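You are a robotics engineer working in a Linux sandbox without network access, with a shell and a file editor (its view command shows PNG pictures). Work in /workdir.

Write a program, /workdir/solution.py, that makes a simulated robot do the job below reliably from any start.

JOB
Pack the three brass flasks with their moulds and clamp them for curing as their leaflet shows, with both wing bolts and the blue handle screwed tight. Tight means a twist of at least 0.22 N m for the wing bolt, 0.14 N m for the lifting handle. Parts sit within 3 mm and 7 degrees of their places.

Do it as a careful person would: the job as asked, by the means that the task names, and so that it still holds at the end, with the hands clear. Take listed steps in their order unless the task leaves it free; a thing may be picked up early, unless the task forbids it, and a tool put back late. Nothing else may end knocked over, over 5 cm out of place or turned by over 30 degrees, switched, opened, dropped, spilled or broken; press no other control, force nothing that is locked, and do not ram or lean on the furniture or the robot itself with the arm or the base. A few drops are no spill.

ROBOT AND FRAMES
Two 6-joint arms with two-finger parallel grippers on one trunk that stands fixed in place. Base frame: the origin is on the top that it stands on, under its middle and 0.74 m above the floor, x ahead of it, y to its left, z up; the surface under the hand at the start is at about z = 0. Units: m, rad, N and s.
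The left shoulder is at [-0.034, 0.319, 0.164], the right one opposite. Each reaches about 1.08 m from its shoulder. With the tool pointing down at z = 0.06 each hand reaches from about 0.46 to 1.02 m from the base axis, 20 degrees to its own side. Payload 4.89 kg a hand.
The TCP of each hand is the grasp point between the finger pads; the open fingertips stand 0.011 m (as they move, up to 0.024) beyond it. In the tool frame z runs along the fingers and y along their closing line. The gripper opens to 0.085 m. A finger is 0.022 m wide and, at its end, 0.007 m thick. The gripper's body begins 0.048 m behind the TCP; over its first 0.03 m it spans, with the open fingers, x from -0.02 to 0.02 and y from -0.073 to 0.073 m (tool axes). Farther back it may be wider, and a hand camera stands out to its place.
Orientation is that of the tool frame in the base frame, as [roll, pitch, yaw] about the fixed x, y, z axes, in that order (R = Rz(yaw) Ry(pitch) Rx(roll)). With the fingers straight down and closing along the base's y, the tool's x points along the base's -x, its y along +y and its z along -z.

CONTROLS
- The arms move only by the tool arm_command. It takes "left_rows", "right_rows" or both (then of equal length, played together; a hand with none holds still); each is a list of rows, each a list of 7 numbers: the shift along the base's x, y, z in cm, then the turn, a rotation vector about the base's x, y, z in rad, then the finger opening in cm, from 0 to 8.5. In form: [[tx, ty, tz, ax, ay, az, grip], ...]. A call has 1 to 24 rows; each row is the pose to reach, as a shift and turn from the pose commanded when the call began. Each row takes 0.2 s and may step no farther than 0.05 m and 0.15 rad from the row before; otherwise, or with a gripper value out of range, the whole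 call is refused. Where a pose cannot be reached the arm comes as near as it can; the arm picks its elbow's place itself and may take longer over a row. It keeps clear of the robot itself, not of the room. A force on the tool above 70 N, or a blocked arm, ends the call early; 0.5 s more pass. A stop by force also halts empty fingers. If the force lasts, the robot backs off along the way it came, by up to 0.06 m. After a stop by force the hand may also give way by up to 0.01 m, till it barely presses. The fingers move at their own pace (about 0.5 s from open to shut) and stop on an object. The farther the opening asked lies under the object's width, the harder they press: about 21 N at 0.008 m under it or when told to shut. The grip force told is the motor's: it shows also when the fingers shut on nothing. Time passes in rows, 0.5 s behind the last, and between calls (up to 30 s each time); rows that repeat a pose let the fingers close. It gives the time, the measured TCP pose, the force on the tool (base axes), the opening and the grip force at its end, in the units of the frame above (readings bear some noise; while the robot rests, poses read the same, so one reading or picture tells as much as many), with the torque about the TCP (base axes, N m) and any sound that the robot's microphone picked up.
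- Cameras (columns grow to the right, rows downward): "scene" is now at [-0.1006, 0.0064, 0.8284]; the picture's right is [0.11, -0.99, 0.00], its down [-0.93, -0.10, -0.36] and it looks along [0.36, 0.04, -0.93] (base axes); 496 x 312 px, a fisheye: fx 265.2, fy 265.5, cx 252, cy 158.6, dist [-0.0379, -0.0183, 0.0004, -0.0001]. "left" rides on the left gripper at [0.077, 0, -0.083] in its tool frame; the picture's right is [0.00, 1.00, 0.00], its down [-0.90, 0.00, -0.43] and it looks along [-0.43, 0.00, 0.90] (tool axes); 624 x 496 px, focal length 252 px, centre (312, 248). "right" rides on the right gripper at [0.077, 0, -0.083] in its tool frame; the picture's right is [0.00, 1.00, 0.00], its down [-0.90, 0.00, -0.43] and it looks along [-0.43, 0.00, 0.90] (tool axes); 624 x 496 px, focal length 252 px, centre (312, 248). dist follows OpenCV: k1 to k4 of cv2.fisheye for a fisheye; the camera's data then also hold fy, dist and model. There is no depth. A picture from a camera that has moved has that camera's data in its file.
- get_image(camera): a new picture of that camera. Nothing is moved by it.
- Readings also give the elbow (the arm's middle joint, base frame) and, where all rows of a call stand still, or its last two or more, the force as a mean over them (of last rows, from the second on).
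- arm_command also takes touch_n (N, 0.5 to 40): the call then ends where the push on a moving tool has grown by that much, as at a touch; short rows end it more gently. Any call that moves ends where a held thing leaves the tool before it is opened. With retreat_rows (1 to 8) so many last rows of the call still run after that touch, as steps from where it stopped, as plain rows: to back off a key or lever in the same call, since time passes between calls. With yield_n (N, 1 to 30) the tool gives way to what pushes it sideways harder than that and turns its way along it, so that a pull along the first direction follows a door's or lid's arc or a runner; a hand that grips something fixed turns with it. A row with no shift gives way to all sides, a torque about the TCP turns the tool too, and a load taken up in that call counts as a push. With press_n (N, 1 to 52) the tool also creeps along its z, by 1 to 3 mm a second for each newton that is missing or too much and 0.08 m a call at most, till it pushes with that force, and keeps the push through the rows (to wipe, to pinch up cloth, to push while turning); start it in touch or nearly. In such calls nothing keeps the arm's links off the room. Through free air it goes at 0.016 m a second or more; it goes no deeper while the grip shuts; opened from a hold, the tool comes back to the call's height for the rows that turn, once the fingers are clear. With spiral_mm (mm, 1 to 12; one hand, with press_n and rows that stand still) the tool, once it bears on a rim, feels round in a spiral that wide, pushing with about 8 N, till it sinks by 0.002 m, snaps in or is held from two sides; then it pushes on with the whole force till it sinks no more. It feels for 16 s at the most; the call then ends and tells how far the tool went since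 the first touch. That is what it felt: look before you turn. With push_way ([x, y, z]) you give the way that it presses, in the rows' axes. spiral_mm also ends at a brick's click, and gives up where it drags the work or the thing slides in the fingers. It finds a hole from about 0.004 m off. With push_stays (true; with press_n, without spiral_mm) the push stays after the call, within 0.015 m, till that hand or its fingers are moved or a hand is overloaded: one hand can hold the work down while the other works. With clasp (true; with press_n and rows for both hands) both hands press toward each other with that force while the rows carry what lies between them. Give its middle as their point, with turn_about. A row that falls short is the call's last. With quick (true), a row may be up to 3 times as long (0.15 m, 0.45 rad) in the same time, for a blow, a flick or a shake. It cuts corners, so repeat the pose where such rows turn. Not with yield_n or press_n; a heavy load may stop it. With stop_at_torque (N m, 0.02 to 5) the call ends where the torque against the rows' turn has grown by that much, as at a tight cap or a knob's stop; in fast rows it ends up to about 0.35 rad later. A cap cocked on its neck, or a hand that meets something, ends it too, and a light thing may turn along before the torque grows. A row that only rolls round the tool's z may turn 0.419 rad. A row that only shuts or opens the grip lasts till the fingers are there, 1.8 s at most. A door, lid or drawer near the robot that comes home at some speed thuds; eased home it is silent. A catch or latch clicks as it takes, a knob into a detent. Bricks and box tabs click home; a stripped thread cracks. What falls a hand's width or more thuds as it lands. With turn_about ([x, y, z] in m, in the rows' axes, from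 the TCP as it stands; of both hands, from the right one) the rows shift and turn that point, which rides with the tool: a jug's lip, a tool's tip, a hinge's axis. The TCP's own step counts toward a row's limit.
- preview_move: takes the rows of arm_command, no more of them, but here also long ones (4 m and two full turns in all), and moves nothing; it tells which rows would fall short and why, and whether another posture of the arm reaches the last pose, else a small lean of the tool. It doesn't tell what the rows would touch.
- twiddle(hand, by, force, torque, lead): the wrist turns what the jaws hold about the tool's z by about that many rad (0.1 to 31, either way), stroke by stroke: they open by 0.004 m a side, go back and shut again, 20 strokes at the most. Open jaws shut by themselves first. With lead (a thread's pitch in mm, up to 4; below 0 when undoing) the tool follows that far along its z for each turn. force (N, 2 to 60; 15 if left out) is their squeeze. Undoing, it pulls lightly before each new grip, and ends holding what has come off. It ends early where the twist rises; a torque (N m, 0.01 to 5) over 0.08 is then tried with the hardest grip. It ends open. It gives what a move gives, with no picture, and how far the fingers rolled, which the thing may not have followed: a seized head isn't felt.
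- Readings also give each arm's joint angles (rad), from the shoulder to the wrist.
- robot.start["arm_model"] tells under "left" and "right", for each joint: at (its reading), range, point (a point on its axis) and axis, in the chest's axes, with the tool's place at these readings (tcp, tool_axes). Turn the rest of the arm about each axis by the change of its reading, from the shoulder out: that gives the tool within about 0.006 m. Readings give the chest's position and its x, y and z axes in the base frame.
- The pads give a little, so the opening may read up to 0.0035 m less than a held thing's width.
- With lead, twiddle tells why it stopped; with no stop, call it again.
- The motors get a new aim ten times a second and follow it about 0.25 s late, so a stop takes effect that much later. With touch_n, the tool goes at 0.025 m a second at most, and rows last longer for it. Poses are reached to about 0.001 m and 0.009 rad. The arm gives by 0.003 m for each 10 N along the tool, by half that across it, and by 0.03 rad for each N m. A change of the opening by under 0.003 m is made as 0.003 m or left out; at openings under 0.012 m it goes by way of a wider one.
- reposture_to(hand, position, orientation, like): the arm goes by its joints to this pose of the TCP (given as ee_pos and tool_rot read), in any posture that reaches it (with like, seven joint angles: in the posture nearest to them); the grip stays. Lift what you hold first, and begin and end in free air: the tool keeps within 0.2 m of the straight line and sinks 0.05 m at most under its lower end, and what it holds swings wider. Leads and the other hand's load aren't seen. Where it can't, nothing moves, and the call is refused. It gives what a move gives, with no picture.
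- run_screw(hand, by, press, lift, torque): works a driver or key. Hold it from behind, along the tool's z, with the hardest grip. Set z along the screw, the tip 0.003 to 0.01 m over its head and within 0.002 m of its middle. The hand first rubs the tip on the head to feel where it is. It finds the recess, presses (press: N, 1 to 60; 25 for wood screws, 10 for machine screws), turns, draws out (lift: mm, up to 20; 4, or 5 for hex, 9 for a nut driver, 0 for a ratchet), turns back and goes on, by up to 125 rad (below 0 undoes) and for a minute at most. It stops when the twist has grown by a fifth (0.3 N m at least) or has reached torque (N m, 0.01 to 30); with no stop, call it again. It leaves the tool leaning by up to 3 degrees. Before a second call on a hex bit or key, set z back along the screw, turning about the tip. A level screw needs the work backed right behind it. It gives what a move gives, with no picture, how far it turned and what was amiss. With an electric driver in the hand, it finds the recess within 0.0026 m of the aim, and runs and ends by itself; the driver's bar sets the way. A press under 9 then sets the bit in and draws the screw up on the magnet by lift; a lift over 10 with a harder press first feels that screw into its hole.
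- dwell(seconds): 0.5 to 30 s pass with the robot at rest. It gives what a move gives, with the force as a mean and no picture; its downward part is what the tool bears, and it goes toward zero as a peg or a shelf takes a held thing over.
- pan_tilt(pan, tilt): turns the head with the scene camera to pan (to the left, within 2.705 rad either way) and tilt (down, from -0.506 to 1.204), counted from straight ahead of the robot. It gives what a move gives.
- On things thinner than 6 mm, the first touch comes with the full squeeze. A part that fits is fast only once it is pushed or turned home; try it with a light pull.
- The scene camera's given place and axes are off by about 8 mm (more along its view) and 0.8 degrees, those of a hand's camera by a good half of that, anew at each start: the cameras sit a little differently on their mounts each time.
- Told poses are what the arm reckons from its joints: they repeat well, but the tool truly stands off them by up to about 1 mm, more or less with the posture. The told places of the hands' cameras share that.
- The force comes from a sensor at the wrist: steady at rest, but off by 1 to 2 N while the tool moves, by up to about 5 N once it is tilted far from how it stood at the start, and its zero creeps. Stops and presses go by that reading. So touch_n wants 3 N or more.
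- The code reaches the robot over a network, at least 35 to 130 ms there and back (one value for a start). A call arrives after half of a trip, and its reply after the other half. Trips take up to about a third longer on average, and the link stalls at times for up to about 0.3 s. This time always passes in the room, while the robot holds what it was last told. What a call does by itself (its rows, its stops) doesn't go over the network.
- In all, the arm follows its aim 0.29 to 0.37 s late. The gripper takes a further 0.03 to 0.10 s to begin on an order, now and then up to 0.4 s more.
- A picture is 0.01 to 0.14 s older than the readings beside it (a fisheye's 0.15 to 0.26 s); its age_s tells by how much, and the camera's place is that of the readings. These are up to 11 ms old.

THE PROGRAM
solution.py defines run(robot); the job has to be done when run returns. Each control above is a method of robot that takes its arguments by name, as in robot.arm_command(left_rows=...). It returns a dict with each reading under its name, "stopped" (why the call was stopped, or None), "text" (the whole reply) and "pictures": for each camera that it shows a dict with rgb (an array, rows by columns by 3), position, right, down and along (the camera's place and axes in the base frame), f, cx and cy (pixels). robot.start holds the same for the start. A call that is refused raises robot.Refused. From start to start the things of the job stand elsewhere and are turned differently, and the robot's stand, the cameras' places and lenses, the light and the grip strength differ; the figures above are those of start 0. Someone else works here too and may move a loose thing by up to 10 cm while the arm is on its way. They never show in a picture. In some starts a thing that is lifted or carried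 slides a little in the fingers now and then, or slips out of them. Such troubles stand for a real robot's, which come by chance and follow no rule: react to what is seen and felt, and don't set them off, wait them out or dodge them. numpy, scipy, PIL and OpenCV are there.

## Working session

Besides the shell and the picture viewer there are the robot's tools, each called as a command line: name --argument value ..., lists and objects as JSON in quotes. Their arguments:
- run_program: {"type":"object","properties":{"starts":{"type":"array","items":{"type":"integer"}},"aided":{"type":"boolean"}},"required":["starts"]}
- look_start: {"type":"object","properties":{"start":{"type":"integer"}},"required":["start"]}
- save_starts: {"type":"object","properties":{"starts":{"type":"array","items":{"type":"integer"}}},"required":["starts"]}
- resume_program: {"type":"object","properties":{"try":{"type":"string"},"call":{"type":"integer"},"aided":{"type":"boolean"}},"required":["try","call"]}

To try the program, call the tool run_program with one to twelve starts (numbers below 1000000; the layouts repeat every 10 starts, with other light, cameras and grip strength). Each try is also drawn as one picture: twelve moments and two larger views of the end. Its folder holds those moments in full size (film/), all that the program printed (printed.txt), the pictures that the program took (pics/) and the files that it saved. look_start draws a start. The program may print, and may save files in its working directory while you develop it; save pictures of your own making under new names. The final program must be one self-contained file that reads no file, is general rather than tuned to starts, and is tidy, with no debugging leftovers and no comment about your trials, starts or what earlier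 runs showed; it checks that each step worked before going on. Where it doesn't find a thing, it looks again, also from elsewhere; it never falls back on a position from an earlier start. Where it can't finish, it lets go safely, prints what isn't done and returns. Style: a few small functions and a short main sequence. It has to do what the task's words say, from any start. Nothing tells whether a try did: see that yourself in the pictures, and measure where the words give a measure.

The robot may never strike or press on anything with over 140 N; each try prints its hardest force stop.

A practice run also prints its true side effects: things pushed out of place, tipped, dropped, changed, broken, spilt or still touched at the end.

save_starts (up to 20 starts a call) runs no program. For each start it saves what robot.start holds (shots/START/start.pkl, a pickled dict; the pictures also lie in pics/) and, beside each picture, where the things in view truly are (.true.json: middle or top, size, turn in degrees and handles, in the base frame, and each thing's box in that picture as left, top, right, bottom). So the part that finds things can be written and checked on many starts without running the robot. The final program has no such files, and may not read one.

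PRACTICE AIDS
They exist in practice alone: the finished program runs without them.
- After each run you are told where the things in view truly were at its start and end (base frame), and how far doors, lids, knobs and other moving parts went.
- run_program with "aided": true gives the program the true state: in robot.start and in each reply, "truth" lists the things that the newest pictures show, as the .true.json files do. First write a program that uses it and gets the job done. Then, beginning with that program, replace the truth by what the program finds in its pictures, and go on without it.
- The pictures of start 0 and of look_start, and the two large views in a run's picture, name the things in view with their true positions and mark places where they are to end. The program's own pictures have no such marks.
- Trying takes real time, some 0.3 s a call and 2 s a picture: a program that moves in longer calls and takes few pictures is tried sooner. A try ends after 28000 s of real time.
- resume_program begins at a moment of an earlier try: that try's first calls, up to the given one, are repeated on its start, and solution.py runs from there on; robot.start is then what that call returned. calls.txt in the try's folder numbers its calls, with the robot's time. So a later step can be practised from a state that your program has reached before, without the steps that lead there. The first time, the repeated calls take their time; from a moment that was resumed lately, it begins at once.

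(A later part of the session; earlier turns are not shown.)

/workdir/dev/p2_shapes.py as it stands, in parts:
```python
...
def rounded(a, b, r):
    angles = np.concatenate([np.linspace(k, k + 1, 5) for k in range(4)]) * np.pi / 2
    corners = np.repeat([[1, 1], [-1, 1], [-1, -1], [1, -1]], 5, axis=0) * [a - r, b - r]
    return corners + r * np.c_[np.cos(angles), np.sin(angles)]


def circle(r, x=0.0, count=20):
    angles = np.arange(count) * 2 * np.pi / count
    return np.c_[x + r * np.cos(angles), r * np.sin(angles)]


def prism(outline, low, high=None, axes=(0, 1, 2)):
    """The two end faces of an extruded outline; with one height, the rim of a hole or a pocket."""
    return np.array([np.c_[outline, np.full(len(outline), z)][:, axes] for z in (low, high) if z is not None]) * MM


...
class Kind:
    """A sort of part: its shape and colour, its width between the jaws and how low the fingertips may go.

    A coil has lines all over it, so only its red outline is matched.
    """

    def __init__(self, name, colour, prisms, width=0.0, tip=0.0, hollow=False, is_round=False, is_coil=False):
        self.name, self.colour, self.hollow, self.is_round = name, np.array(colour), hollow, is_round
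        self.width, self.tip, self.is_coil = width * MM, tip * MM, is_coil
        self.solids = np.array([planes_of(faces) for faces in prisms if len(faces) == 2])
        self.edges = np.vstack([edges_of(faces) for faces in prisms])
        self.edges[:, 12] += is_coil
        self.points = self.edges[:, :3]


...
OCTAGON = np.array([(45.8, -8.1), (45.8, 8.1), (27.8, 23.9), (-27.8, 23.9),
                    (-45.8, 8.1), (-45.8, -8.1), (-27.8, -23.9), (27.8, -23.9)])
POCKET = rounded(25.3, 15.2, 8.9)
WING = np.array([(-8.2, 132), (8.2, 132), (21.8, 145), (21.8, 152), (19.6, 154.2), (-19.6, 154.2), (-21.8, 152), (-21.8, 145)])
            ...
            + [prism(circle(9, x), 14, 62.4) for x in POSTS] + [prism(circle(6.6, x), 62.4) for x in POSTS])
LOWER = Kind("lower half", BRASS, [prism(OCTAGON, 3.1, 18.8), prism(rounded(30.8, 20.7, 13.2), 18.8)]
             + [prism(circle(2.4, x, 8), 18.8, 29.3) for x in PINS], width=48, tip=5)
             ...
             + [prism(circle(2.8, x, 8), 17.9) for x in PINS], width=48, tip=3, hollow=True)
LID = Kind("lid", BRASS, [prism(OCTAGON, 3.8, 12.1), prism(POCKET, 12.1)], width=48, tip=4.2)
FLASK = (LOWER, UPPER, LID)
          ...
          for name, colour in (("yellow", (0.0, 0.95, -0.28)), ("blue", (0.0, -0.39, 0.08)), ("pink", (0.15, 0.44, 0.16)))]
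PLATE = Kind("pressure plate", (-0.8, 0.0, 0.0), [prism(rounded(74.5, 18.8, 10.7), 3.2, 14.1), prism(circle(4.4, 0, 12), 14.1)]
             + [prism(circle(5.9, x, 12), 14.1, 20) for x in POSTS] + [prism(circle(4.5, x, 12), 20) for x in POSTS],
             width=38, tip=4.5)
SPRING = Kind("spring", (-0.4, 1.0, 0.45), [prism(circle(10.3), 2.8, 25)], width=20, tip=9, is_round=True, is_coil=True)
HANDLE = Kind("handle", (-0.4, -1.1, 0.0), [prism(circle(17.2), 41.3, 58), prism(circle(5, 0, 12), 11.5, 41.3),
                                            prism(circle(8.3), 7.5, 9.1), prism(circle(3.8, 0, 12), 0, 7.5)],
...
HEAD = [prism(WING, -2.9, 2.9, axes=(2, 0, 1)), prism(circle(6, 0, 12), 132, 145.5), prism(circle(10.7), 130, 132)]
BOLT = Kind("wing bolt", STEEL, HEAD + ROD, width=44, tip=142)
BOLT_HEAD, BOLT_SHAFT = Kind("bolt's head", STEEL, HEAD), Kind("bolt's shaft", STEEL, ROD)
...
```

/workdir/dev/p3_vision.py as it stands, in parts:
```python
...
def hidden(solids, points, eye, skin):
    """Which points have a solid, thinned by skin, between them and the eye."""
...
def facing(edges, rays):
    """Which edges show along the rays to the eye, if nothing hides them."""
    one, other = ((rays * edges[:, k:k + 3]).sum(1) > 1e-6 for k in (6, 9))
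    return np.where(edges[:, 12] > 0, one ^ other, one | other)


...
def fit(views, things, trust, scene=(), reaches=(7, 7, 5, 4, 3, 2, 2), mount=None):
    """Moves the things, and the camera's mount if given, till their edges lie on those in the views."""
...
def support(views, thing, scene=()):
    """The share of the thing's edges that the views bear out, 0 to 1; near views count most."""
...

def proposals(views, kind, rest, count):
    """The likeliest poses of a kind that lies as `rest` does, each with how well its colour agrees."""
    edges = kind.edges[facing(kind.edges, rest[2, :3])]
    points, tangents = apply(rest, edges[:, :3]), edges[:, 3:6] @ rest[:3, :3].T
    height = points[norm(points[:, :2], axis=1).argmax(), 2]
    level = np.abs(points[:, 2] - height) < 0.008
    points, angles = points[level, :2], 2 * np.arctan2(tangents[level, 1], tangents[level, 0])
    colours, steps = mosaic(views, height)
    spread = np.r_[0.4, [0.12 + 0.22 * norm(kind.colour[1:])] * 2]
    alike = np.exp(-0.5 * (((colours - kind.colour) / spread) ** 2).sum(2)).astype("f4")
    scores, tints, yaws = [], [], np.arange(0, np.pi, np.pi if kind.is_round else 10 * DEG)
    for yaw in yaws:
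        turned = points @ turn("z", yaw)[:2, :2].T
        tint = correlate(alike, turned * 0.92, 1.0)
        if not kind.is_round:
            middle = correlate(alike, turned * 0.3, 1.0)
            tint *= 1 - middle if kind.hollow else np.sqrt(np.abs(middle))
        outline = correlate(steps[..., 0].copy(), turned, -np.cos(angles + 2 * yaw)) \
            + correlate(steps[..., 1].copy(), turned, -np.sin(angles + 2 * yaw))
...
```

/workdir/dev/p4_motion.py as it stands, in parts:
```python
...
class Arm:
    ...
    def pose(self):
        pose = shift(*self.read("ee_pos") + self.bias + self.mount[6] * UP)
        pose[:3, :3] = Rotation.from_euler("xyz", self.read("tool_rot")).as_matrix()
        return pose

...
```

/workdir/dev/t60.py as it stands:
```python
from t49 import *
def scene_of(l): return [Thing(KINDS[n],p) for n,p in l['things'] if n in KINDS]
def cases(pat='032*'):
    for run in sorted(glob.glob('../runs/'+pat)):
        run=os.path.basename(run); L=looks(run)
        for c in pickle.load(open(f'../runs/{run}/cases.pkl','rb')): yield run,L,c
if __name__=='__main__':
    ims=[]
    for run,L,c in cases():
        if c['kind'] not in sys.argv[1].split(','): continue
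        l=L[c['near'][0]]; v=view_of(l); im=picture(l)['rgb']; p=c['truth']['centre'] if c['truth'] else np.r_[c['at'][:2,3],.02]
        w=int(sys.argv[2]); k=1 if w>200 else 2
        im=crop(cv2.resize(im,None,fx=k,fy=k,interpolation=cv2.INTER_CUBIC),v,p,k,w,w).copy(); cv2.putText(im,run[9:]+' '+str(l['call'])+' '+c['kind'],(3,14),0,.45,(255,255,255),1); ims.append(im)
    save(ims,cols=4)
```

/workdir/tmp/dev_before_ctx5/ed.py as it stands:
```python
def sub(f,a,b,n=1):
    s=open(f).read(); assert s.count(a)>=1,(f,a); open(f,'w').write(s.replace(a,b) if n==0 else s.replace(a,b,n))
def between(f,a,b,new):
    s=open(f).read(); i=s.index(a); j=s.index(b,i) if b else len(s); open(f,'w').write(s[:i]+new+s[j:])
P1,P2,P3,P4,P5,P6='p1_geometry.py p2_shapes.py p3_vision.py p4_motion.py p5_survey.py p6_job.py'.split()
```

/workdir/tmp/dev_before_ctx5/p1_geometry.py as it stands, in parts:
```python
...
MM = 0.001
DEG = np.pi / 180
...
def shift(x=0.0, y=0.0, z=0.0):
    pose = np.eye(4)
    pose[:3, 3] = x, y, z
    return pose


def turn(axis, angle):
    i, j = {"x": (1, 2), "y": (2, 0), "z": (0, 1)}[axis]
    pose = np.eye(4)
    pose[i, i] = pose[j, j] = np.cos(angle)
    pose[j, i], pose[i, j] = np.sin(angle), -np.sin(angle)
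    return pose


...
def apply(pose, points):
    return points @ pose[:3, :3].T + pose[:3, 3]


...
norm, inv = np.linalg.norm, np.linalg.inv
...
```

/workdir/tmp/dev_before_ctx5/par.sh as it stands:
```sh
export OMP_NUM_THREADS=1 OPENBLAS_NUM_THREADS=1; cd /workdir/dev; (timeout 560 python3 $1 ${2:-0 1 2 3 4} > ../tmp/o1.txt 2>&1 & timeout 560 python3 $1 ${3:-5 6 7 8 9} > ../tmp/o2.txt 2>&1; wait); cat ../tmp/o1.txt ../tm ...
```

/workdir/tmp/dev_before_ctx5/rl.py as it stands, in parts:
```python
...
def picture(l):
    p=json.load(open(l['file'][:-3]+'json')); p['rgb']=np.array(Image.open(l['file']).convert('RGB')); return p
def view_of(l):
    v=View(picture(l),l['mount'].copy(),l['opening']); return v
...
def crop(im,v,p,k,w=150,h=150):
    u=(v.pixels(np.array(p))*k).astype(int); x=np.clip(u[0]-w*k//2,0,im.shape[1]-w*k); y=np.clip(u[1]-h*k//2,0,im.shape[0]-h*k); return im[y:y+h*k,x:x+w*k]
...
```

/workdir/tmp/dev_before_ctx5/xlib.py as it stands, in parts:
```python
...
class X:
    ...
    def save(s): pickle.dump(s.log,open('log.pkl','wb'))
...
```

View /workdir/tmp/v.png

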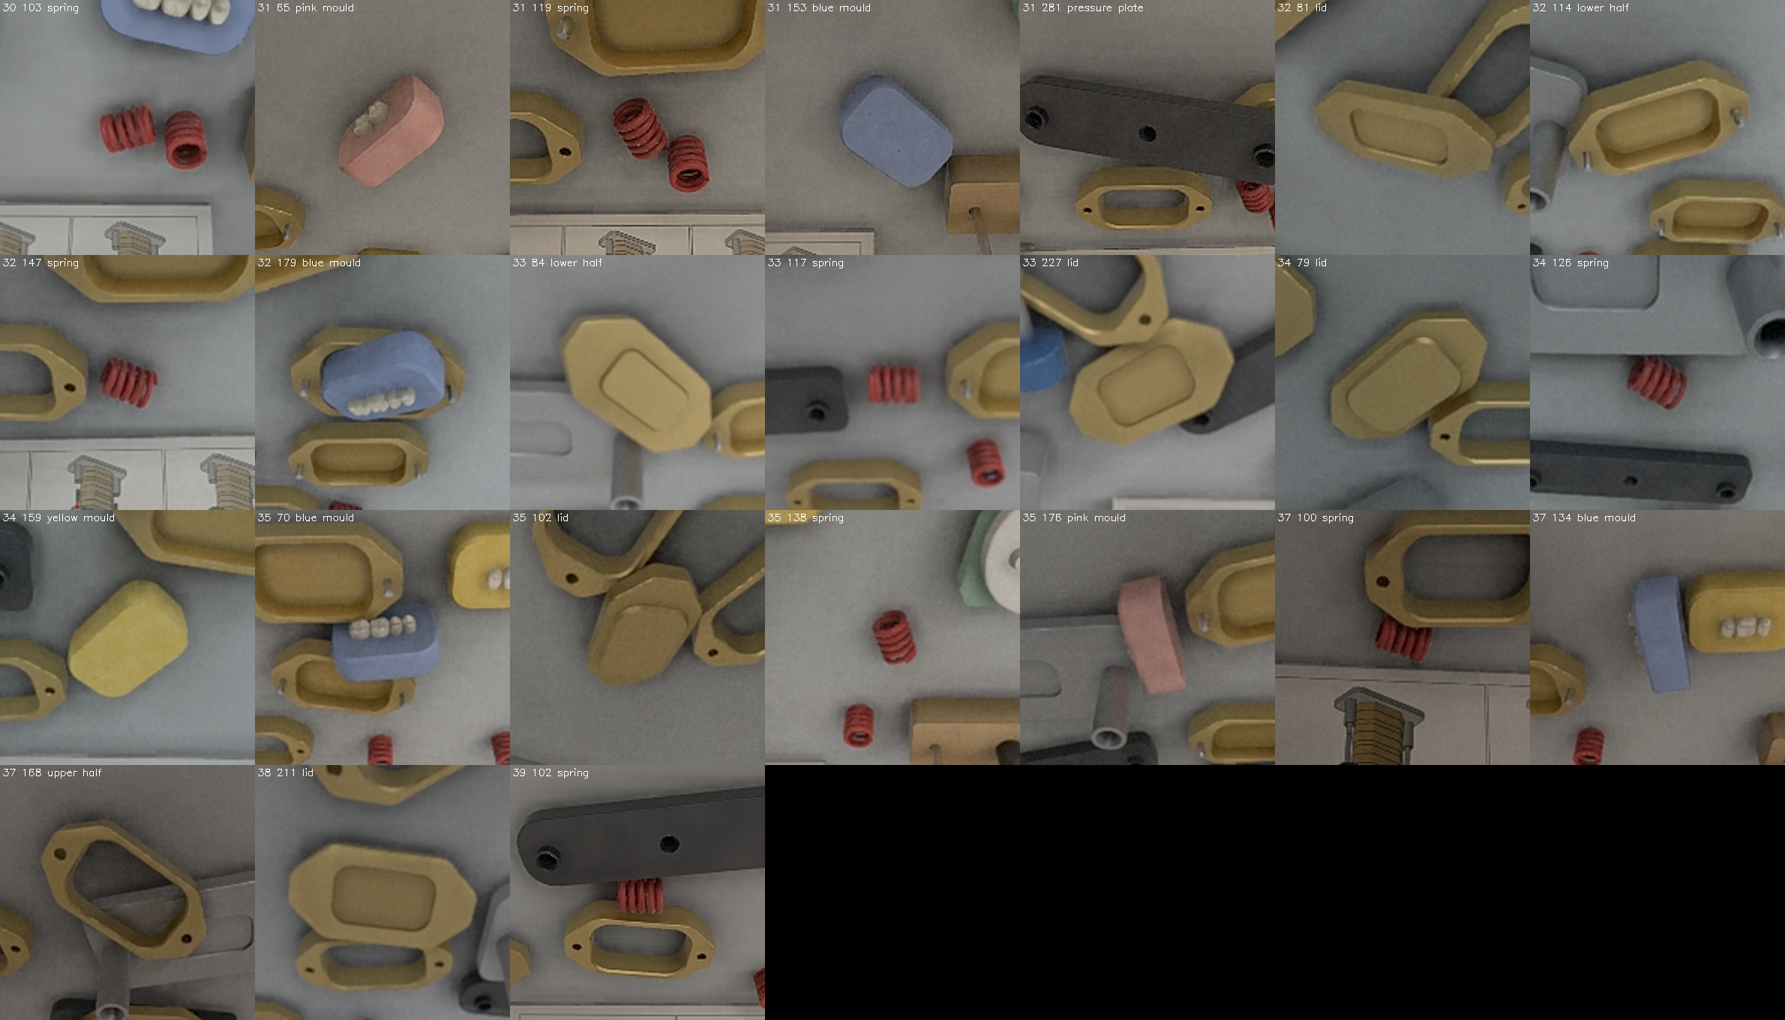

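```bash
cd /workdir; for r in runs/0{19,20,21,22,23,24,25,26,28,31}_start*; do [ -f $r/log.txt ] || continue; grep -H -E "not between the fingers|left the tool|thud" $r/log.txt | grep -v "FAILED" | cut -c6-210; done 2>/dev/null | head -70
```

```text
020_start8/log.txt: 472  851.7    ! left  ['heard: thud'] [-0.9, -0.5, 2.0]
020_start8/log.txt: 624 1053.5    ! left stopped in row 1 (left hand): the held thing left the tool; the commanded pose is now the measured one [] [-0.5, 0.3, 0.6]
020_start8/log.txt: 624 1053.5    play failed: the wing bolt is not between the fingers miss [-1.4 -0.4 -1.3 -0.1  0.2 -0.1] F [-0.5  0.3  0.6] at [310.5 -97.8 213.6] q [0.88, 0.21, 1.69, 1.9, 1.57, -1.56]
022_start5/log.txt: 161  290.2    ! left stopped in row 5 (left hand): the held thing left the tool; the commanded pose is now the measured one [] [-0.4, 0.1, -0.4]
022_start5/log.txt: 161  290.2    play failed: the blue mould is not between the fingers miss [-0.2  0.3 -0.7 -0.1 -0.2  0.1] F [-0.4  0.1 -0.4] at [387.6 134.6  90.3] q [0.4, 0.04, 2.25, 2.29, 1.57, 1.95]
022_start5/log.txt: 307  523.1    ! left stopped in row 5 (left hand): the held thing left the tool; the commanded pose is now the measured one [] [-0.3, 0.6, -0.7]
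022_start5/log.txt: 307  523.1    play failed: the pink mould is not between the fingers miss [ 0.8  0.1 -0.4  0.3 -0.2 -0. ] F [-0.3  0.6 -0.7] at [131.3  -3.3  92.2] q [0.67, -0.06, 2.61, 2.7, 0.89, 1.8]
022_start5/log.txt: 342  585.4    ! left stopped in row 5 (left hand): the held thing left the tool; the commanded pose is now the measured one [] [-0.2, 0.2, 0.0]
022_start5/log.txt: 342  585.4    play failed: the upper half is not between the fingers miss [ 0.1 -0.2 -0.  -0.1 -0.1 -0.2] F [-0.2  0.2  0. ] at [466.7 -73.5  79.3] q [0.67, 0.49, 1.68, 2.17, 1.57, 2.31
022_start8/log.txt:  93  184.2    ! left stopped in row 4 (left hand): the held thing left the tool; the commanded pose is now the measured one [] [-0.4, -0.4, 1.0]
022_start8/log.txt:  93  184.2    play failed: the lid is not between the fingers miss [  49.  -144.   -13.8   -0.    -0.1   -3.5] F [-0.4 -0.4  1. ] at [ 361.  -310.   114.5] q [0.92, 0.65, 1.45, 2.42, 1.
022_start8/log.txt: 140  264.2    ! left stopped in row 7 (left hand): the held thing left the tool; the commanded pose is now the measured one [] [-0.2, -0.2, 0.0]
022_start8/log.txt: 140  264.2    play failed: the blue mould is not between the fingers miss [ 60.1  94.6 -17.6   0.2   0.2   4.9] F [-0.2 -0.2  0. ] at [372.6 -64.  134.3] q [0.76, 0.29, 1.8, 2.09, 1.57,
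026_start12/log.txt: 249  435.6    ! left  ['heard: thud'] [-0.5, 0.3, 0.1]
026_start12/log.txt: 309  539.2    play failed: the spring is not between the fingers miss [ 0.5 -0.4  0.1  0.2 -0.1  0.2] F [-0.3  0.5  0.4] at [315.5 -63.3  35.8] q [0.69, 0.34, 2.25, 2.86, 1.25, -0.85] 
026_start14/log.txt: 160  288.7    ! left stopped in row 5 (left hand): the held thing left the tool; the commanded pose is now the measured one [] [0.5, 0.3, -0.9]
026_start14/log.txt: 160  288.7    play failed: the lower half is not between the fingers miss [-0.5  0.1 -0.  -0.  -0.1 -0.1] F [ 0.5  0.3 -0.9] at [ 160.7 -100.2   81.7] q [1.12, 0.27, 2.0, 2.26, 1.57, -
026_start14/log.txt: 269  465.1    ! left  ['heard: thud'] [0.2, 1.6, -0.3]
026_start15/log.txt: 458  777.6    ! left  ['heard: thud'] [-0.2, 0.7, -0.3]
026_start15/log.txt: 609 1030.3    ! left stopped in row 5 (left hand): the held thing left the tool; the commanded pose is now the measured one [] [0.1, 1.5, -0.3]
026_start15/log.txt: 609 1030.3    play failed: the wing bolt is not between the fingers miss [-0.1  0.  -0.7 -0.2  0.  -0.2] F [ 0.1  1.5 -0.3] at [ 475.  -404.   224.6] q [0.96, 1.0, 0.48, 1.77, 1.58, -0
026_start18/log.txt: 248  429.7    ! left  ['heard: thud'] [-0.9, 0.8, -0.9]
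028_start11/log.txt: 168  294.8    play failed: the pink mould is not between the fingers miss [ 0.  -0.2  0.4 -0.   0.   0.1] F [0.3 0.  0.4] at [163.8  87.   36.4] q [0.88, -0.04, 2.52, 2.49, 1.57, -0.33
028_start13/log.txt: 386  662.8    ! left stopped in row 5 (left hand): the held thing left the tool; the commanded pose is now the measured one [] [-0.4, 0.1, 0.4]
028_start13/log.txt: 386  662.8    play failed: the wing bolt is not between the fingers miss [-0.4  0.3 -1.5 -0.1 -0.1  0.2] F [-0.4  0.1  0.4] at [ 478.7 -324.1  222. ] q [0.9, 0.98, 0.43, 1.43, 1.58, -0
028_start14/log.txt: 131  241.0    ! left stopped in row 5 (left hand): the held thing left the tool; the commanded pose is now the measured one [] [0.4, 0.5, -0.2]
028_start14/log.txt: 131  241.0    play failed: the upper half is not between the fingers miss [ 0.1  0.1  0.1 -0.1 -0.1  0. ] F [ 0.4  0.5 -0.2] at [ 459.8 -118.7   79.5] q [0.73, 0.55, 1.57, 2.12, 1.57, 
028_start15/log.txt: 161  308.7    ! left stopped in row 5 (left hand): the held thing left the tool; the commanded pose is now the measured one [] [0.3, 1.9, -0.7]
028_start15/log.txt: 161  308.7    play failed: the lid is not between the fingers miss [-0.2 -0.6  0.7 -0.  -0.1  0. ] F [ 0.3  1.9 -0.7] at [ 135.6 -306.2   83.6] q [1.24, 0.59, 1.6, 2.44, 1.45, -0.46] 
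028_start17/log.txt: 443  820.3    ! left stopped in row 5 (left hand): the held thing left the tool; the commanded pose is now the measured one [] [1.1, 0.7, -0.2]
028_start17/log.txt: 443  820.3    play failed: the wing bolt is not between the fingers miss [ 0.1 -0.1 -4.2 -0.1 -0.   0. ] F [ 1.1  0.7 -0.2] at [ 418.7 -349.1  218.9] q [0.98, 0.93, 0.54, 1.5, 1.57, -0
028_start20/log.txt:  50  113.8    ! left stopped in row 5 (left hand): the held thing left the tool; the commanded pose is now the measured one [] [-0.5, 0.3, -0.3]
028_start20/log.txt:  50  113.8    play failed: the lower half is not between the fingers miss [-0.3  0.1  0.7 -0.1  0.  -0.1] F [-0.5  0.3 -0.3] at [419.6  -3.1  82.5] q [0.62, 0.32, 1.93, 2.24, 1.57, -0.
028_start20/log.txt:  77  170.0    ! left stopped in row 5 (left hand): the held thing left the tool; the commanded pose is now the measured one [] [-0.3, -0.7, -1.0]
028_start20/log.txt:  77  170.0    play failed: the lower half is not between the fingers miss [-0.1 -0.3 -0.3  0.4  0.  -0.2] F [-0.3 -0.7 -1. ] at [412.7 -17.5  89.4] q [0.58, 0.25, 2.1, 2.58, 1.42, -0.5
028_start5/log.txt: 386  705.8    ! left stopped in row 5 (left hand): the held thing left the tool; the commanded pose is now the measured one [] [-0.5, 0.6, 0.4]
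028_start5/log.txt: 386  705.8    play failed: the lid is not between the fingers miss [ 0.7  0.1 -0.1  0.2 -0.2 -0.1] F [-0.5  0.6  0.4] at [ 295.2 -428.    80.8] q [1.15, 1.1, 0.55, 1.65, 1.57, 0.15] 
028_start5/log.txt: 458  826.4    ! left stopped in row 5 (left hand): the held thing left the tool; the commanded pose is now the measured one [] [-0.6, 0.5, 0.2]
028_start5/log.txt: 458  826.4    play failed: the upper half is not between the fingers miss [-0.1 -0.3 -0.2  0.1 -0.1  0. ] F [-0.6  0.5  0.2] at [466.7 -73.8  79.3] q [0.67, 0.49, 1.67, 2.16, 1.57, -0.8
028_start8/log.txt:  63  136.0    play failed: the yellow mould is not between the fingers miss [-0.3 -0.1 -0.2 -0.1  0.1  0.1] F [ 0.  -0.3  0.7] at [418.8  47.1  35.6] q [0.54, 0.33, 2.08, 2.4, 1.57, 2.2
028_start8/log.txt: 159  302.0    ! left stopped in row 5 (left hand): the held thing left the tool; the commanded pose is now the measured one [] [-0.4, -0.2, 0.5]
028_start8/log.txt: 159  302.0    play failed: the upper half is not between the fingers miss [ 0.2 -0.1 -0.2 -0.   0.   0. ] F [-0.4 -0.2  0.5] at [ 191.8 -272.5   79.4] q [1.19, 0.62, 1.44, 2.07, 1.57, 0
031_start14/log.txt:  67  140.9    ! left stopped in row 5 (left hand): the held thing left the tool; the commanded pose is now the measured one [] [-0.4, 0.6, -0.4]
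031_start14/log.txt:  67  140.9    play failed: the yellow mould is not between the fingers miss [ 0.   0.3  0.5  0.2 -0.3 -0.4] F [-0.4  0.6 -0.4] at [438.6  28.4  91.5] q [0.56, 0.28, 1.95, 2.23, 1.58, -
031_start14/log.txt:  93  189.9    ! left stopped in row 5 (left hand): the held thing left the tool; the commanded pose is now the measured one [] [0.1, 0.3, -0.6]
031_start14/log.txt:  93  189.9    play failed: the yellow mould is not between the fingers miss [-0.1  0.  -0.1  0.  -0.1 -0.1] F [ 0.1  0.3 -0.6] at [438.9  28.2  90.9] q [0.56, 0.28, 1.95, 2.23, 1.57, -
031_start14/log.txt: 545 1019.5    ! left stopped in row 1 (left hand): the held thing left the tool; the commanded pose is now the measured one ['heard: thud'] [0.8, -0.1, -0.9]
031_start14/log.txt: 545 1019.5    play failed: the wing bolt is not between the fingers miss [ 215.3 -233.3 -138.     0.    -1.1   38. ] F [ 0.8 -0.1 -0.9] at [ 471.9 -448.8  224.8] q [1.0, 1.07, 0.4, 1.9
031_start22/log.txt: 229  380.8    ! left stopped in row 5 (left hand): the held thing left the tool; the commanded pose is now the measured one [] [0.4, -0.2, -1.3]
031_start22/log.txt: 229  380.8    play failed: the spring is not between the fingers miss [-0.  -0.1 -0.8  0.  -0.2 -0.1] F [ 0.4 -0.2 -1.3] at [414.4 -87.   87.6] q [0.74, 0.44, 1.74, 2.17, 1.57, -1.38] 
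031_start25/log.txt: 205  355.5    ! left stopped in row 5 (left hand): the held thing left the tool; the commanded pose is now the measured one [] [-0.3, 0.7, 0.2]
031_start25/log.txt: 205  355.5    play failed: the lid is not between the fingers miss [  33.5 -144.4  -38.9   -0.3   -0.4   14.2] F [-0.3  0.7  0.2] at [ 299.1 -305.   172.9] q [1.08, 0.68, 1.11, 1.79, 1
031_start29/log.txt: 117  212.0    ! left stopped in row 4 (left hand): the held thing left the tool; the commanded pose is now the measured one [] [0.2, 0.3, 0.1]
031_start29/log.txt: 117  212.0    play failed: the blue mould is not between the fingers miss [128.6 170.9 -39.6   0.4  -0.   -0.9] F [0.2 0.3 0.1] at [391.4  17.4 112.3] q [0.62, 0.2, 1.98, 2.18, 1.58, 2
```

```bash
cd /workdir/dev; cat t9.py | head -40; cat > t62.py <<'E'
from t60 import *
# pictures of undersides for modelling
ims=[]
for run,L,c in cases('032_start3[34]'):
    if c['kind'] in('lid','lower half') and c['truth']['tilt']>150:
        for k in c['near']:
            l=L[k]; v=view_of(l); im=picture(l)['rgb']; im=(255*(im/255)**.7).astype('u1')
            ims.append(crop(cv2.resize(im,None,fx=3,fy=3,interpolation=cv2.INTER_CUBIC),v,c['truth']['centre'],3,150,150))
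save(ims,cols=4)
E
python3 t62.py
```

```text
import os; os.environ['PARTS']='p1_geometry p2_shapes p3_vision p4_motion p5_survey p6_job'
from lib import *
class Fake:
    def __init__(s,start):
        s.start=dict(pickle.load(open(f'../shots/{start}/start.pkl','rb'))); s.start.pop('pictures',None); s.r=dict(s.start); s.t=0; s.cmd={}
        for side in('left','right'):
            P=shift(*s.r[side+'_ee_pos']); P[:3,:3]=Rotation.from_euler('xyz',s.r[side+'_tool_rot']).as_matrix(); s.cmd[side]=P
    def arm_command(s,**kw):
        for side in('left','right'):
            if side+'_rows' in kw:
                rows=np.array(kw[side+'_rows']); assert len(rows)<=24; P=[s.cmd[side]]+[moved(s.cmd[side],r[:6]/[100,100,100,1,1,1]) for r in rows]
                for a,b in zip(P,P[1:]): d=offset(a,b); assert norm(d[:3])<.05 and (norm(d[3:])<.15 or norm(d[3:5])<1e-3),d
                P=s.cmd[side]=P[-1]; q=inverse(side,P); assert q is not None
                s.r.update({side+'_ee_pos':P[:3,3],side+'_tool_rot':Rotation.from_matrix(P[:3,:3]).as_euler('xyz'),side+'_joint angles':np.insert(q,2,0),side+'_grip_width':rows[-1,6]/100+(.008 if s.bench and getattr(s.bench,side).gripping else 0),'stopped':None}); s.t+=.2*len(rows)+.6
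        return dict(s.r)
    bench=None
    def get_image(s,camera): return {'pictures':{camera:s.pics.pop(0) if s.pics else s.blank}}
if __name__=='__main__':
  W={}
  for s in map(int,sys.argv[1:]):
    L=pickle.load(open(f'../runs/006_start{s}/log.pkl','rb')); R=Fake(s); R.pics=[r['pictures']['left'] for t,r in L if t in('survey','calib')]; R.blank=R.pics[-1]; b=Bench(R); t0=time.time()
    cal=calibrate
    def calibrate(bench,arm,views=()):
        if arm.side=='left': cal(bench,arm,views); print(' left t %.0f'%R.t,end='')
        else: rest(bench,bench.left); print(' right views',len(views_from(bench,arm,vantages(bench.packed[0].place),9)),end='')
    survey(b); calibrate=cal
    T=true_things(s); KEY={'base':'base','lower half':'lower','upper half':'upper','lid':'lid','pressure plate':'plate'}
    err=[min(norm(np.array(t['centre'][:2])-th.place[:2]) for t in T if KEY[th.kind.name] in t['name'])*1000 for th in b.things if th.kind.name in KEY]
    print('\n',s,len(b.things),'mount',(b.left.mount*1000).round(1),'err %.1f/%.1f'%(np.mean(err),max(err)),'wall,board,others',[round(float(np.abs(r[:20,3]).min()),3) for r in b.room[1:]],b.room[2][3].round(3),'t %.0f cpu %.0f'%(R.t,time.time()-t0))
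    pickle.dump(([(t.kind.name,t.pose) for t in b.things],b.room),open(f'../tmp/world{s}.pkl','wb'))
```

View /workdir/tmp/v.png

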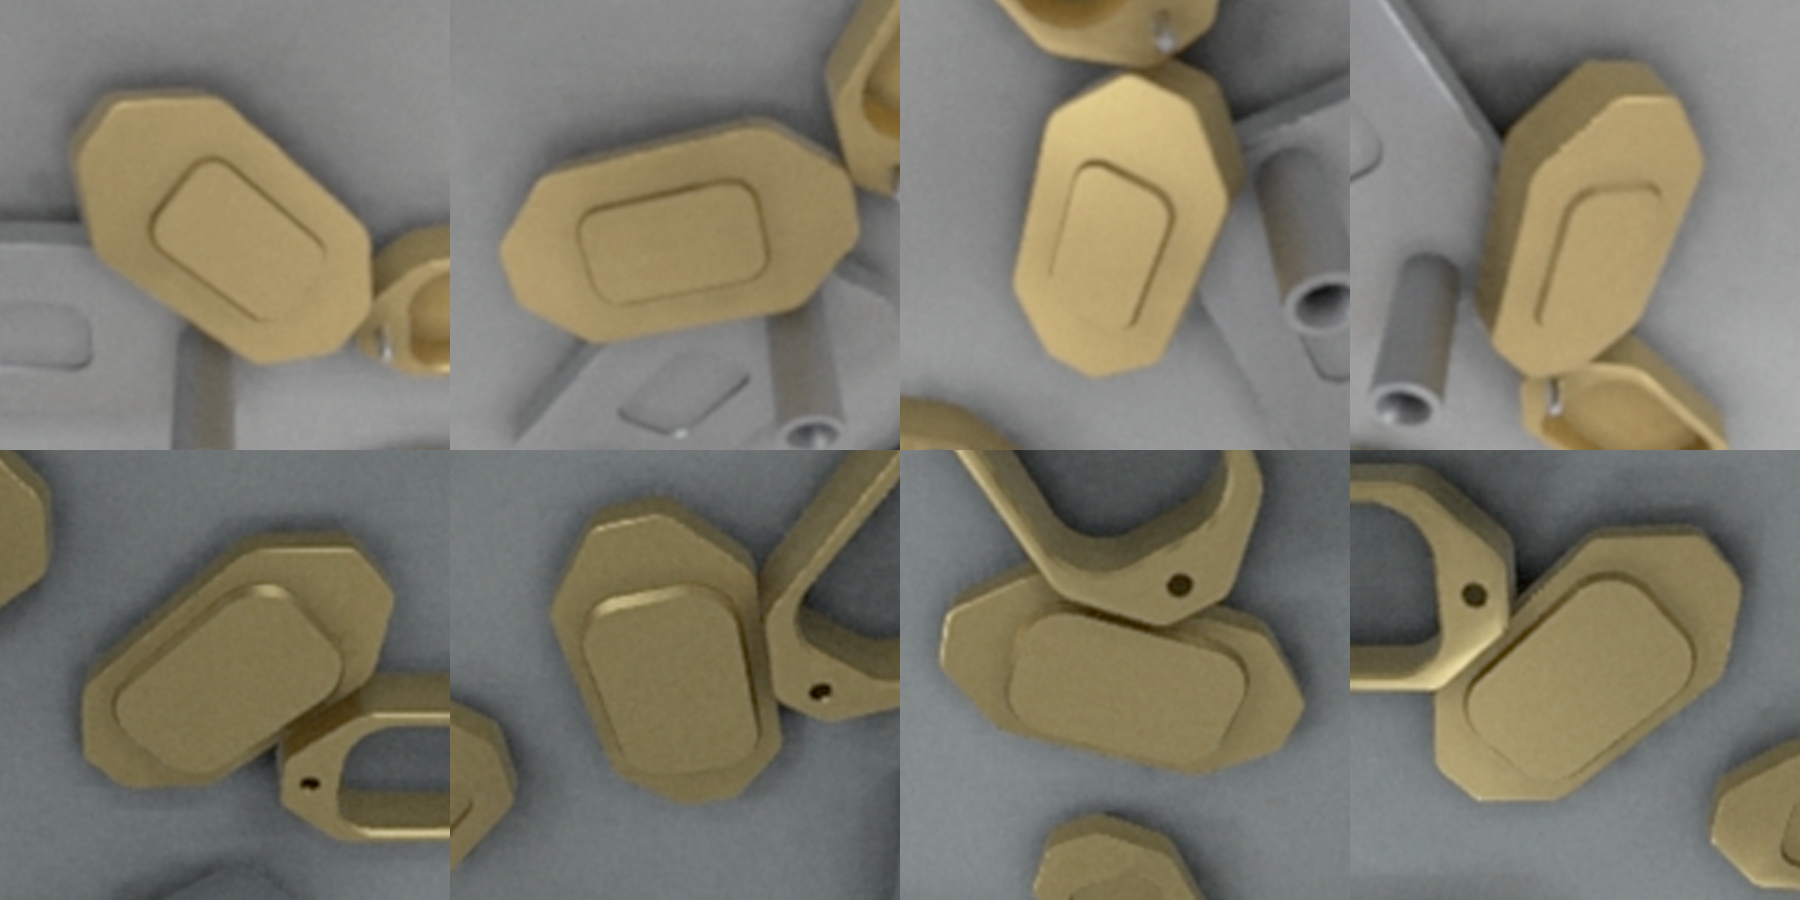

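```bash
cd /workdir/dev; mkdir -p old/e24; cp p?_*.py hooks.py old/e24/; cat > e25.py <<'E'
from ed import *
sub(P2,'''    """A sort of part: its shape and colour, its width between the jaws and how low the fingertips may go.

    A coil has lines all over it, so only its red outline is matched.
    """

    def __init__(self, name, colour, prisms, width=0.0, tip=0.0, hollow=False, is_round=False, is_coil=False):
        self.name, self.colour, self.hollow, self.is_round = name, np.array(colour), hollow, is_round
        self.width, self.tip, self.is_coil = width * MM, tip * MM, is_coil
''','''    """A sort of part: its shape and colour, its width between the jaws and how low the fingertips may go.

    Fallen over, it lies turned about its y by `slope`. A coil has lines all over it, so only its red outline is matched.
    """

    def __init__(self, name, colour, prisms, width=0.0, tip=0.0, slope=70, hollow=False, is_round=False, is_coil=False):
        self.name, self.colour, self.hollow, self.is_round = name, np.array(colour), hollow, is_round
        self.width, self.tip, self.slope, self.is_coil = width * MM, tip * MM, slope * DEG, is_coil
''')
sub(P2,"POCKET = rounded(25.3, 15.2, 8.9)","POCKET, BOSS = rounded(25.3, 15.2, 8.9), rounded(24.7, 14.6, 8.4)")
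sub(P2,"[prism(OCTAGON, 3.1, 18.8), prism(","[prism(BOSS, 0, 3.1), prism(OCTAGON, 3.1, 18.8), prism(")
sub(P2,"[prism(OCTAGON, 3.8, 12.1), prism(POCKET, 12.1)], width","[prism(rounded(29.3, 19.3, 12), 0, 3.8), prism(OCTAGON, 3.8, 12.1), prism(POCKET, 12.1)],\n           width")
sub(P2,"[prism(rounded(74.5, 18.8, 10.7), 3.2, 14.1), prism(circle(4.4, 0, 12), 14.1)]","\n             [prism(BOSS, 0, 3.2), prism(rounded(74.5, 18.8, 10.7), 3.2, 14.1), prism(circle(4.4, 0, 12), 14.1)]")
sub(P2,"(-0.8, 0.0, 0.0), \n","(-0.8, 0.0, 0.0),\n")
sub(P2,"width=20, tip=9, is_round","width=20, tip=9, slope=90, is_round")
between(P2,'HANDLE = Kind(','ROD =','''KNOB = Kind("knob", (-0.4, -1.1, 0.0), [prism(circle(17.2), 41.3, 58)], is_round=True)
HANDLE = Kind("handle", KNOB.colour, [prism(circle(17.2), 41.3, 58), prism(circle(5, 0, 12), 11.5, 41.3),
                                      prism(circle(8.3), 7.5, 9.1), prism(circle(3.8, 0, 12), 0, 7.5)],
              width=34, tip=42, slope=75, is_round=True)
''')
sub(P2,"width=44, tip=142)","width=44, tip=142, slope=87)")
between(P3,'def proposals(','    level =','''def proposals(views, kind, rest, count):
    """The likeliest poses of a kind that lies as `rest` does, each with how well its colour agrees."""
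    shape = KNOB if kind is HANDLE else kind
    edges = shape.edges[facing(shape.edges, rest[2, :3]) & ~hidden(shape.solids, shape.points, 9 * rest[2, :3], 3e-4)]
    rest = shift(*-apply(rest, shape.points.mean(0))[:2]) @ rest
    points, tangents = apply(rest, edges[:, :3]), edges[:, 3:6] @ rest[:3, :3].T
    radii = norm(points[:, :2], axis=1)
    height = points[radii.argmax(), 2]
''')
sub(P3,"np.arange(0, np.pi, np.pi if kind.is_round else 10 * DEG)","np.arange(0, np.pi, np.pi if kind.is_round and abs(rest[2, 2]) > 0.9 else max(0.006 / radii.max(), 4 * DEG))")
E
python3 e25.py; cat > t63.py <<'E'
from t60 import *
import lib
def attitudes(kind):
    turns=[np.eye(4),turn('y',kind.slope),turn('y',-kind.slope),turn('x',np.pi)]+[turn('x',np.pi/2),turn('x',-np.pi/2)]*(not kind.is_round)
    return [shift(z=-apply(t,kind.points)[:,2].min())@t for t in turns]
def rating(views,thing,scene):
    return support(views,thing,scene)-np.mean(cdist(thing.points[::3],np.vstack([t.points for t in scene])).min(1)<.002)
TUMBLED=np.array([.006]*3+[.2]*3)
def candidates(views,kind,scene,heights=(0,.015,.034)):
    R=[]
    for ai,rest in enumerate(attitudes(kind)):
        for z in heights:
            for t,tint in proposals(views,kind,shift(z=z)@rest,10 if kind in FLASK or kind is BOLT else 3):
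                if min(norm(t.points.mean(0)[:2]-o.points.mean(0)[:2]) for o in scene)<.004: continue
                R.append([t,tint,ai,z])
    return R
if __name__=='__main__':
  for run,L,c in cases('032_start3[%s]'%sys.argv[1]):
    kind=KINDS[c['kind']]; far=[view_of(L[k]) for k in c['far']]; sc=scene_of(L[c['far'][0]]); t0=time.time()
    R=candidates(far,kind,sc); t1=time.time()
    for r in R:
        fit(far,[r[0]],TUMBLED,(),reaches=(5,4,3)); r.append(rating(far,r[0],sc)*min(1,r[1]/.45))
    R.sort(key=lambda r:-r[-1]); p=np.array(c['truth']['centre']) if c['truth'] else c['at'][:3,3]
    print(run[9:],c['kind'],c['truth'] and c['truth']['tilt'],len(R),'t %.0f+%.0f'%(t1-t0,time.time()-t1),' | '.join('%.2f a%d z%.0f tint%.1f d%.0f t%.0f'%(r[-1],r[2],r[3]*1000,r[1],norm((r[0].points.mean(0)-p)[:2])*1000,np.arccos(r[0].pose[2,2])/DEG) for r in R[:4]),flush=True)
E
bash par.sh t63.py 012 34
```

```text
30 spring 90 36 t 3+0 0.68 a3 z0 tint0.8 d30 t178 | 0.61 a0 z0 tint0.8 d30 t2 | 0.60 a3 z15 tint0.8 d98 t169 | 0.60 a0 z15 tint0.8 d98 t11
31 pink mould 90 53 t 10+1 0.57 a5 z0 tint0.8 d5 t87 | 0.51 a4 z0 tint0.8 d2 t91 | 0.42 a0 z15 tint0.4 d11 t4 | 0.37 a3 z15 tint0.4 d12 t178
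31 spring 90 36 t 3+0 0.76 a0 z0 tint0.8 d33 t2 | 0.75 a3 z0 tint0.8 d33 t178 | 0.63 a0 z15 tint0.7 d202 t11 | 0.63 a3 z15 tint0.7 d202 t169
31 blue mould 160 53 t 10+1 0.47 a0 z0 tint0.9 d2 t10 | 0.45 a3 z0 tint0.9 d3 t172 | 0.43 a0 z15 tint0.9 d4 t12 | 0.41 a3 z15 tint0.9 d5 t173
31 handle None 36 t 4+1 0.62 a3 z0 tint0.4 d85 t179 | 0.41 a2 z0 tint0.4 d84 t75 | 0.38 a1 z15 tint0.7 d705 t75 | 0.36 a0 z0 tint0.5 d690 t2
31 wing bolt None 180 t 23+7 0.50 a4 z15 tint0.9 d411 t91 | 0.50 a5 z15 tint0.9 d395 t90 | 0.48 a2 z0 tint0.7 d189 t87 | 0.48 a4 z15 tint0.7 d264 t90
31 pressure plate 16 54 t 23+2 0.63 a0 z15 tint0.7 d1 t14 | 0.58 a3 z15 tint0.8 d1 t165 | 0.53 a0 z0 tint0.7 d4 t11 | 0.53 a0 z34 tint0.7 d4 t8
32 lid 21 158 t 15+5 0.65 a3 z0 tint0.8 d381 t175 | 0.49 a0 z0 tint0.7 d3 t5 | 0.44 a2 z0 tint0.6 d654 t69 | 0.43 a0 z34 tint0.6 d256 t4
32 lower half 10 160 t 16+6 0.72 a0 z0 tint0.8 d1 t5 | 0.63 a0 z15 tint0.7 d0 t3 | 0.58 a3 z0 tint0.8 d1 t174 | 0.45 a3 z0 tint0.6 d308 t173
32 spring 90 32 t 3+0 0.73 a1 z0 tint0.5 d1 t90 | 0.73 a2 z0 tint0.5 d1 t90 | 0.60 a0 z15 tint0.7 d205 t11 | 0.60 a3 z15 tint0.7 d205 t169
32 blue mould 21 53 t 10+1 0.41 a3 z15 tint0.6 d1 t176 | 0.39 a0 z34 tint0.5 d3 t5 | 0.34 a3 z0 tint0.7 d2 t178 | 0.33 a0 z15 tint0.7 d2 t6
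32 handle None 36 t 4+1 0.36 a1 z15 tint0.7 d731 t74 | 0.33 a2 z15 tint0.3 d156 t71 | 0.33 a0 z0 tint0.4 d711 t2 | 0.33 a3 z15 tint0.6 d717 t176
33 lower half 154 163 t 16+6 0.46 a3 z0 tint0.6 d3 t176 | 0.40 a3 z0 tint0.8 d338 t174 | 0.39 a3 z0 tint0.8 d357 t176 | 0.38 a3 z15 tint0.5 d7 t177
33 spring 90 34 t 3+0 0.57 a0 z0 tint0.8 d290 t9 | 0.57 a3 z0 tint0.8 d290 t171 | 0.56 a3 z0 tint0.7 d1 t164 | 0.56 a0 z0 tint0.7 d1 t16
33 handle None 36 t 4+1 0.34 a1 z0 tint0.4 d138 t77 | 0.34 a0 z0 tint0.5 d727 t3 | 0.33 a1 z0 tint0.6 d746 t74 | 0.31 a1 z15 tint0.7 d737 t73
33 lid 27 159 t 15+5 0.62 a0 z0 tint0.9 d2 t14 | 0.62 a0 z15 tint0.8 d1 t12 | 0.50 a0 z15 tint0.8 d224 t1 | 0.49 a0 z0 tint0.7 d224 t2
33 wing bolt 87 180 t 22+6 0.44 a2 z0 tint0.6 d9 t88 | 0.39 a5 z34 tint0.9 d432 t88 | 0.39 a2 z15 tint0.6 d9 t86 | 0.38 a5 z34 tint0.9 d404 t87
34 lid 180 161 t 15+6 0.67 a3 z0 tint0.9 d1 t178 | 0.66 a0 z15 tint0.7 d95 t1 | 0.61 a0 z0 tint0.9 d0 t0 | 0.56 a3 z15 tint0.7 d1 t174
34 spring 90 32 t 3+0 0.71 a0 z34 tint0.7 d379 t16 | 0.70 a3 z34 tint0.7 d379 t164 | 0.61 a0 z15 tint0.8 d385 t11 | 0.61 a3 z15 tint0.8 d385 t169
34 yellow mould 180 51 t 10+1 0.79 a3 z15 tint0.8 d2 t179 | 0.77 a3 z0 tint0.9 d1 t178 | 0.73 a0 z0 tint1.0 d1 t2 | 0.73 a0 z15 tint0.9 d1 t2
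34 handle None 36 t 4+1 0.45 a1 z0 tint0.4 d103 t79 | 0.41 a2 z0 tint0.4 d129 t77 | 0.33 a3 z15 tint0.6 d762 t176 | 0.32 a1 z15 tint0.7 d776 t73
```

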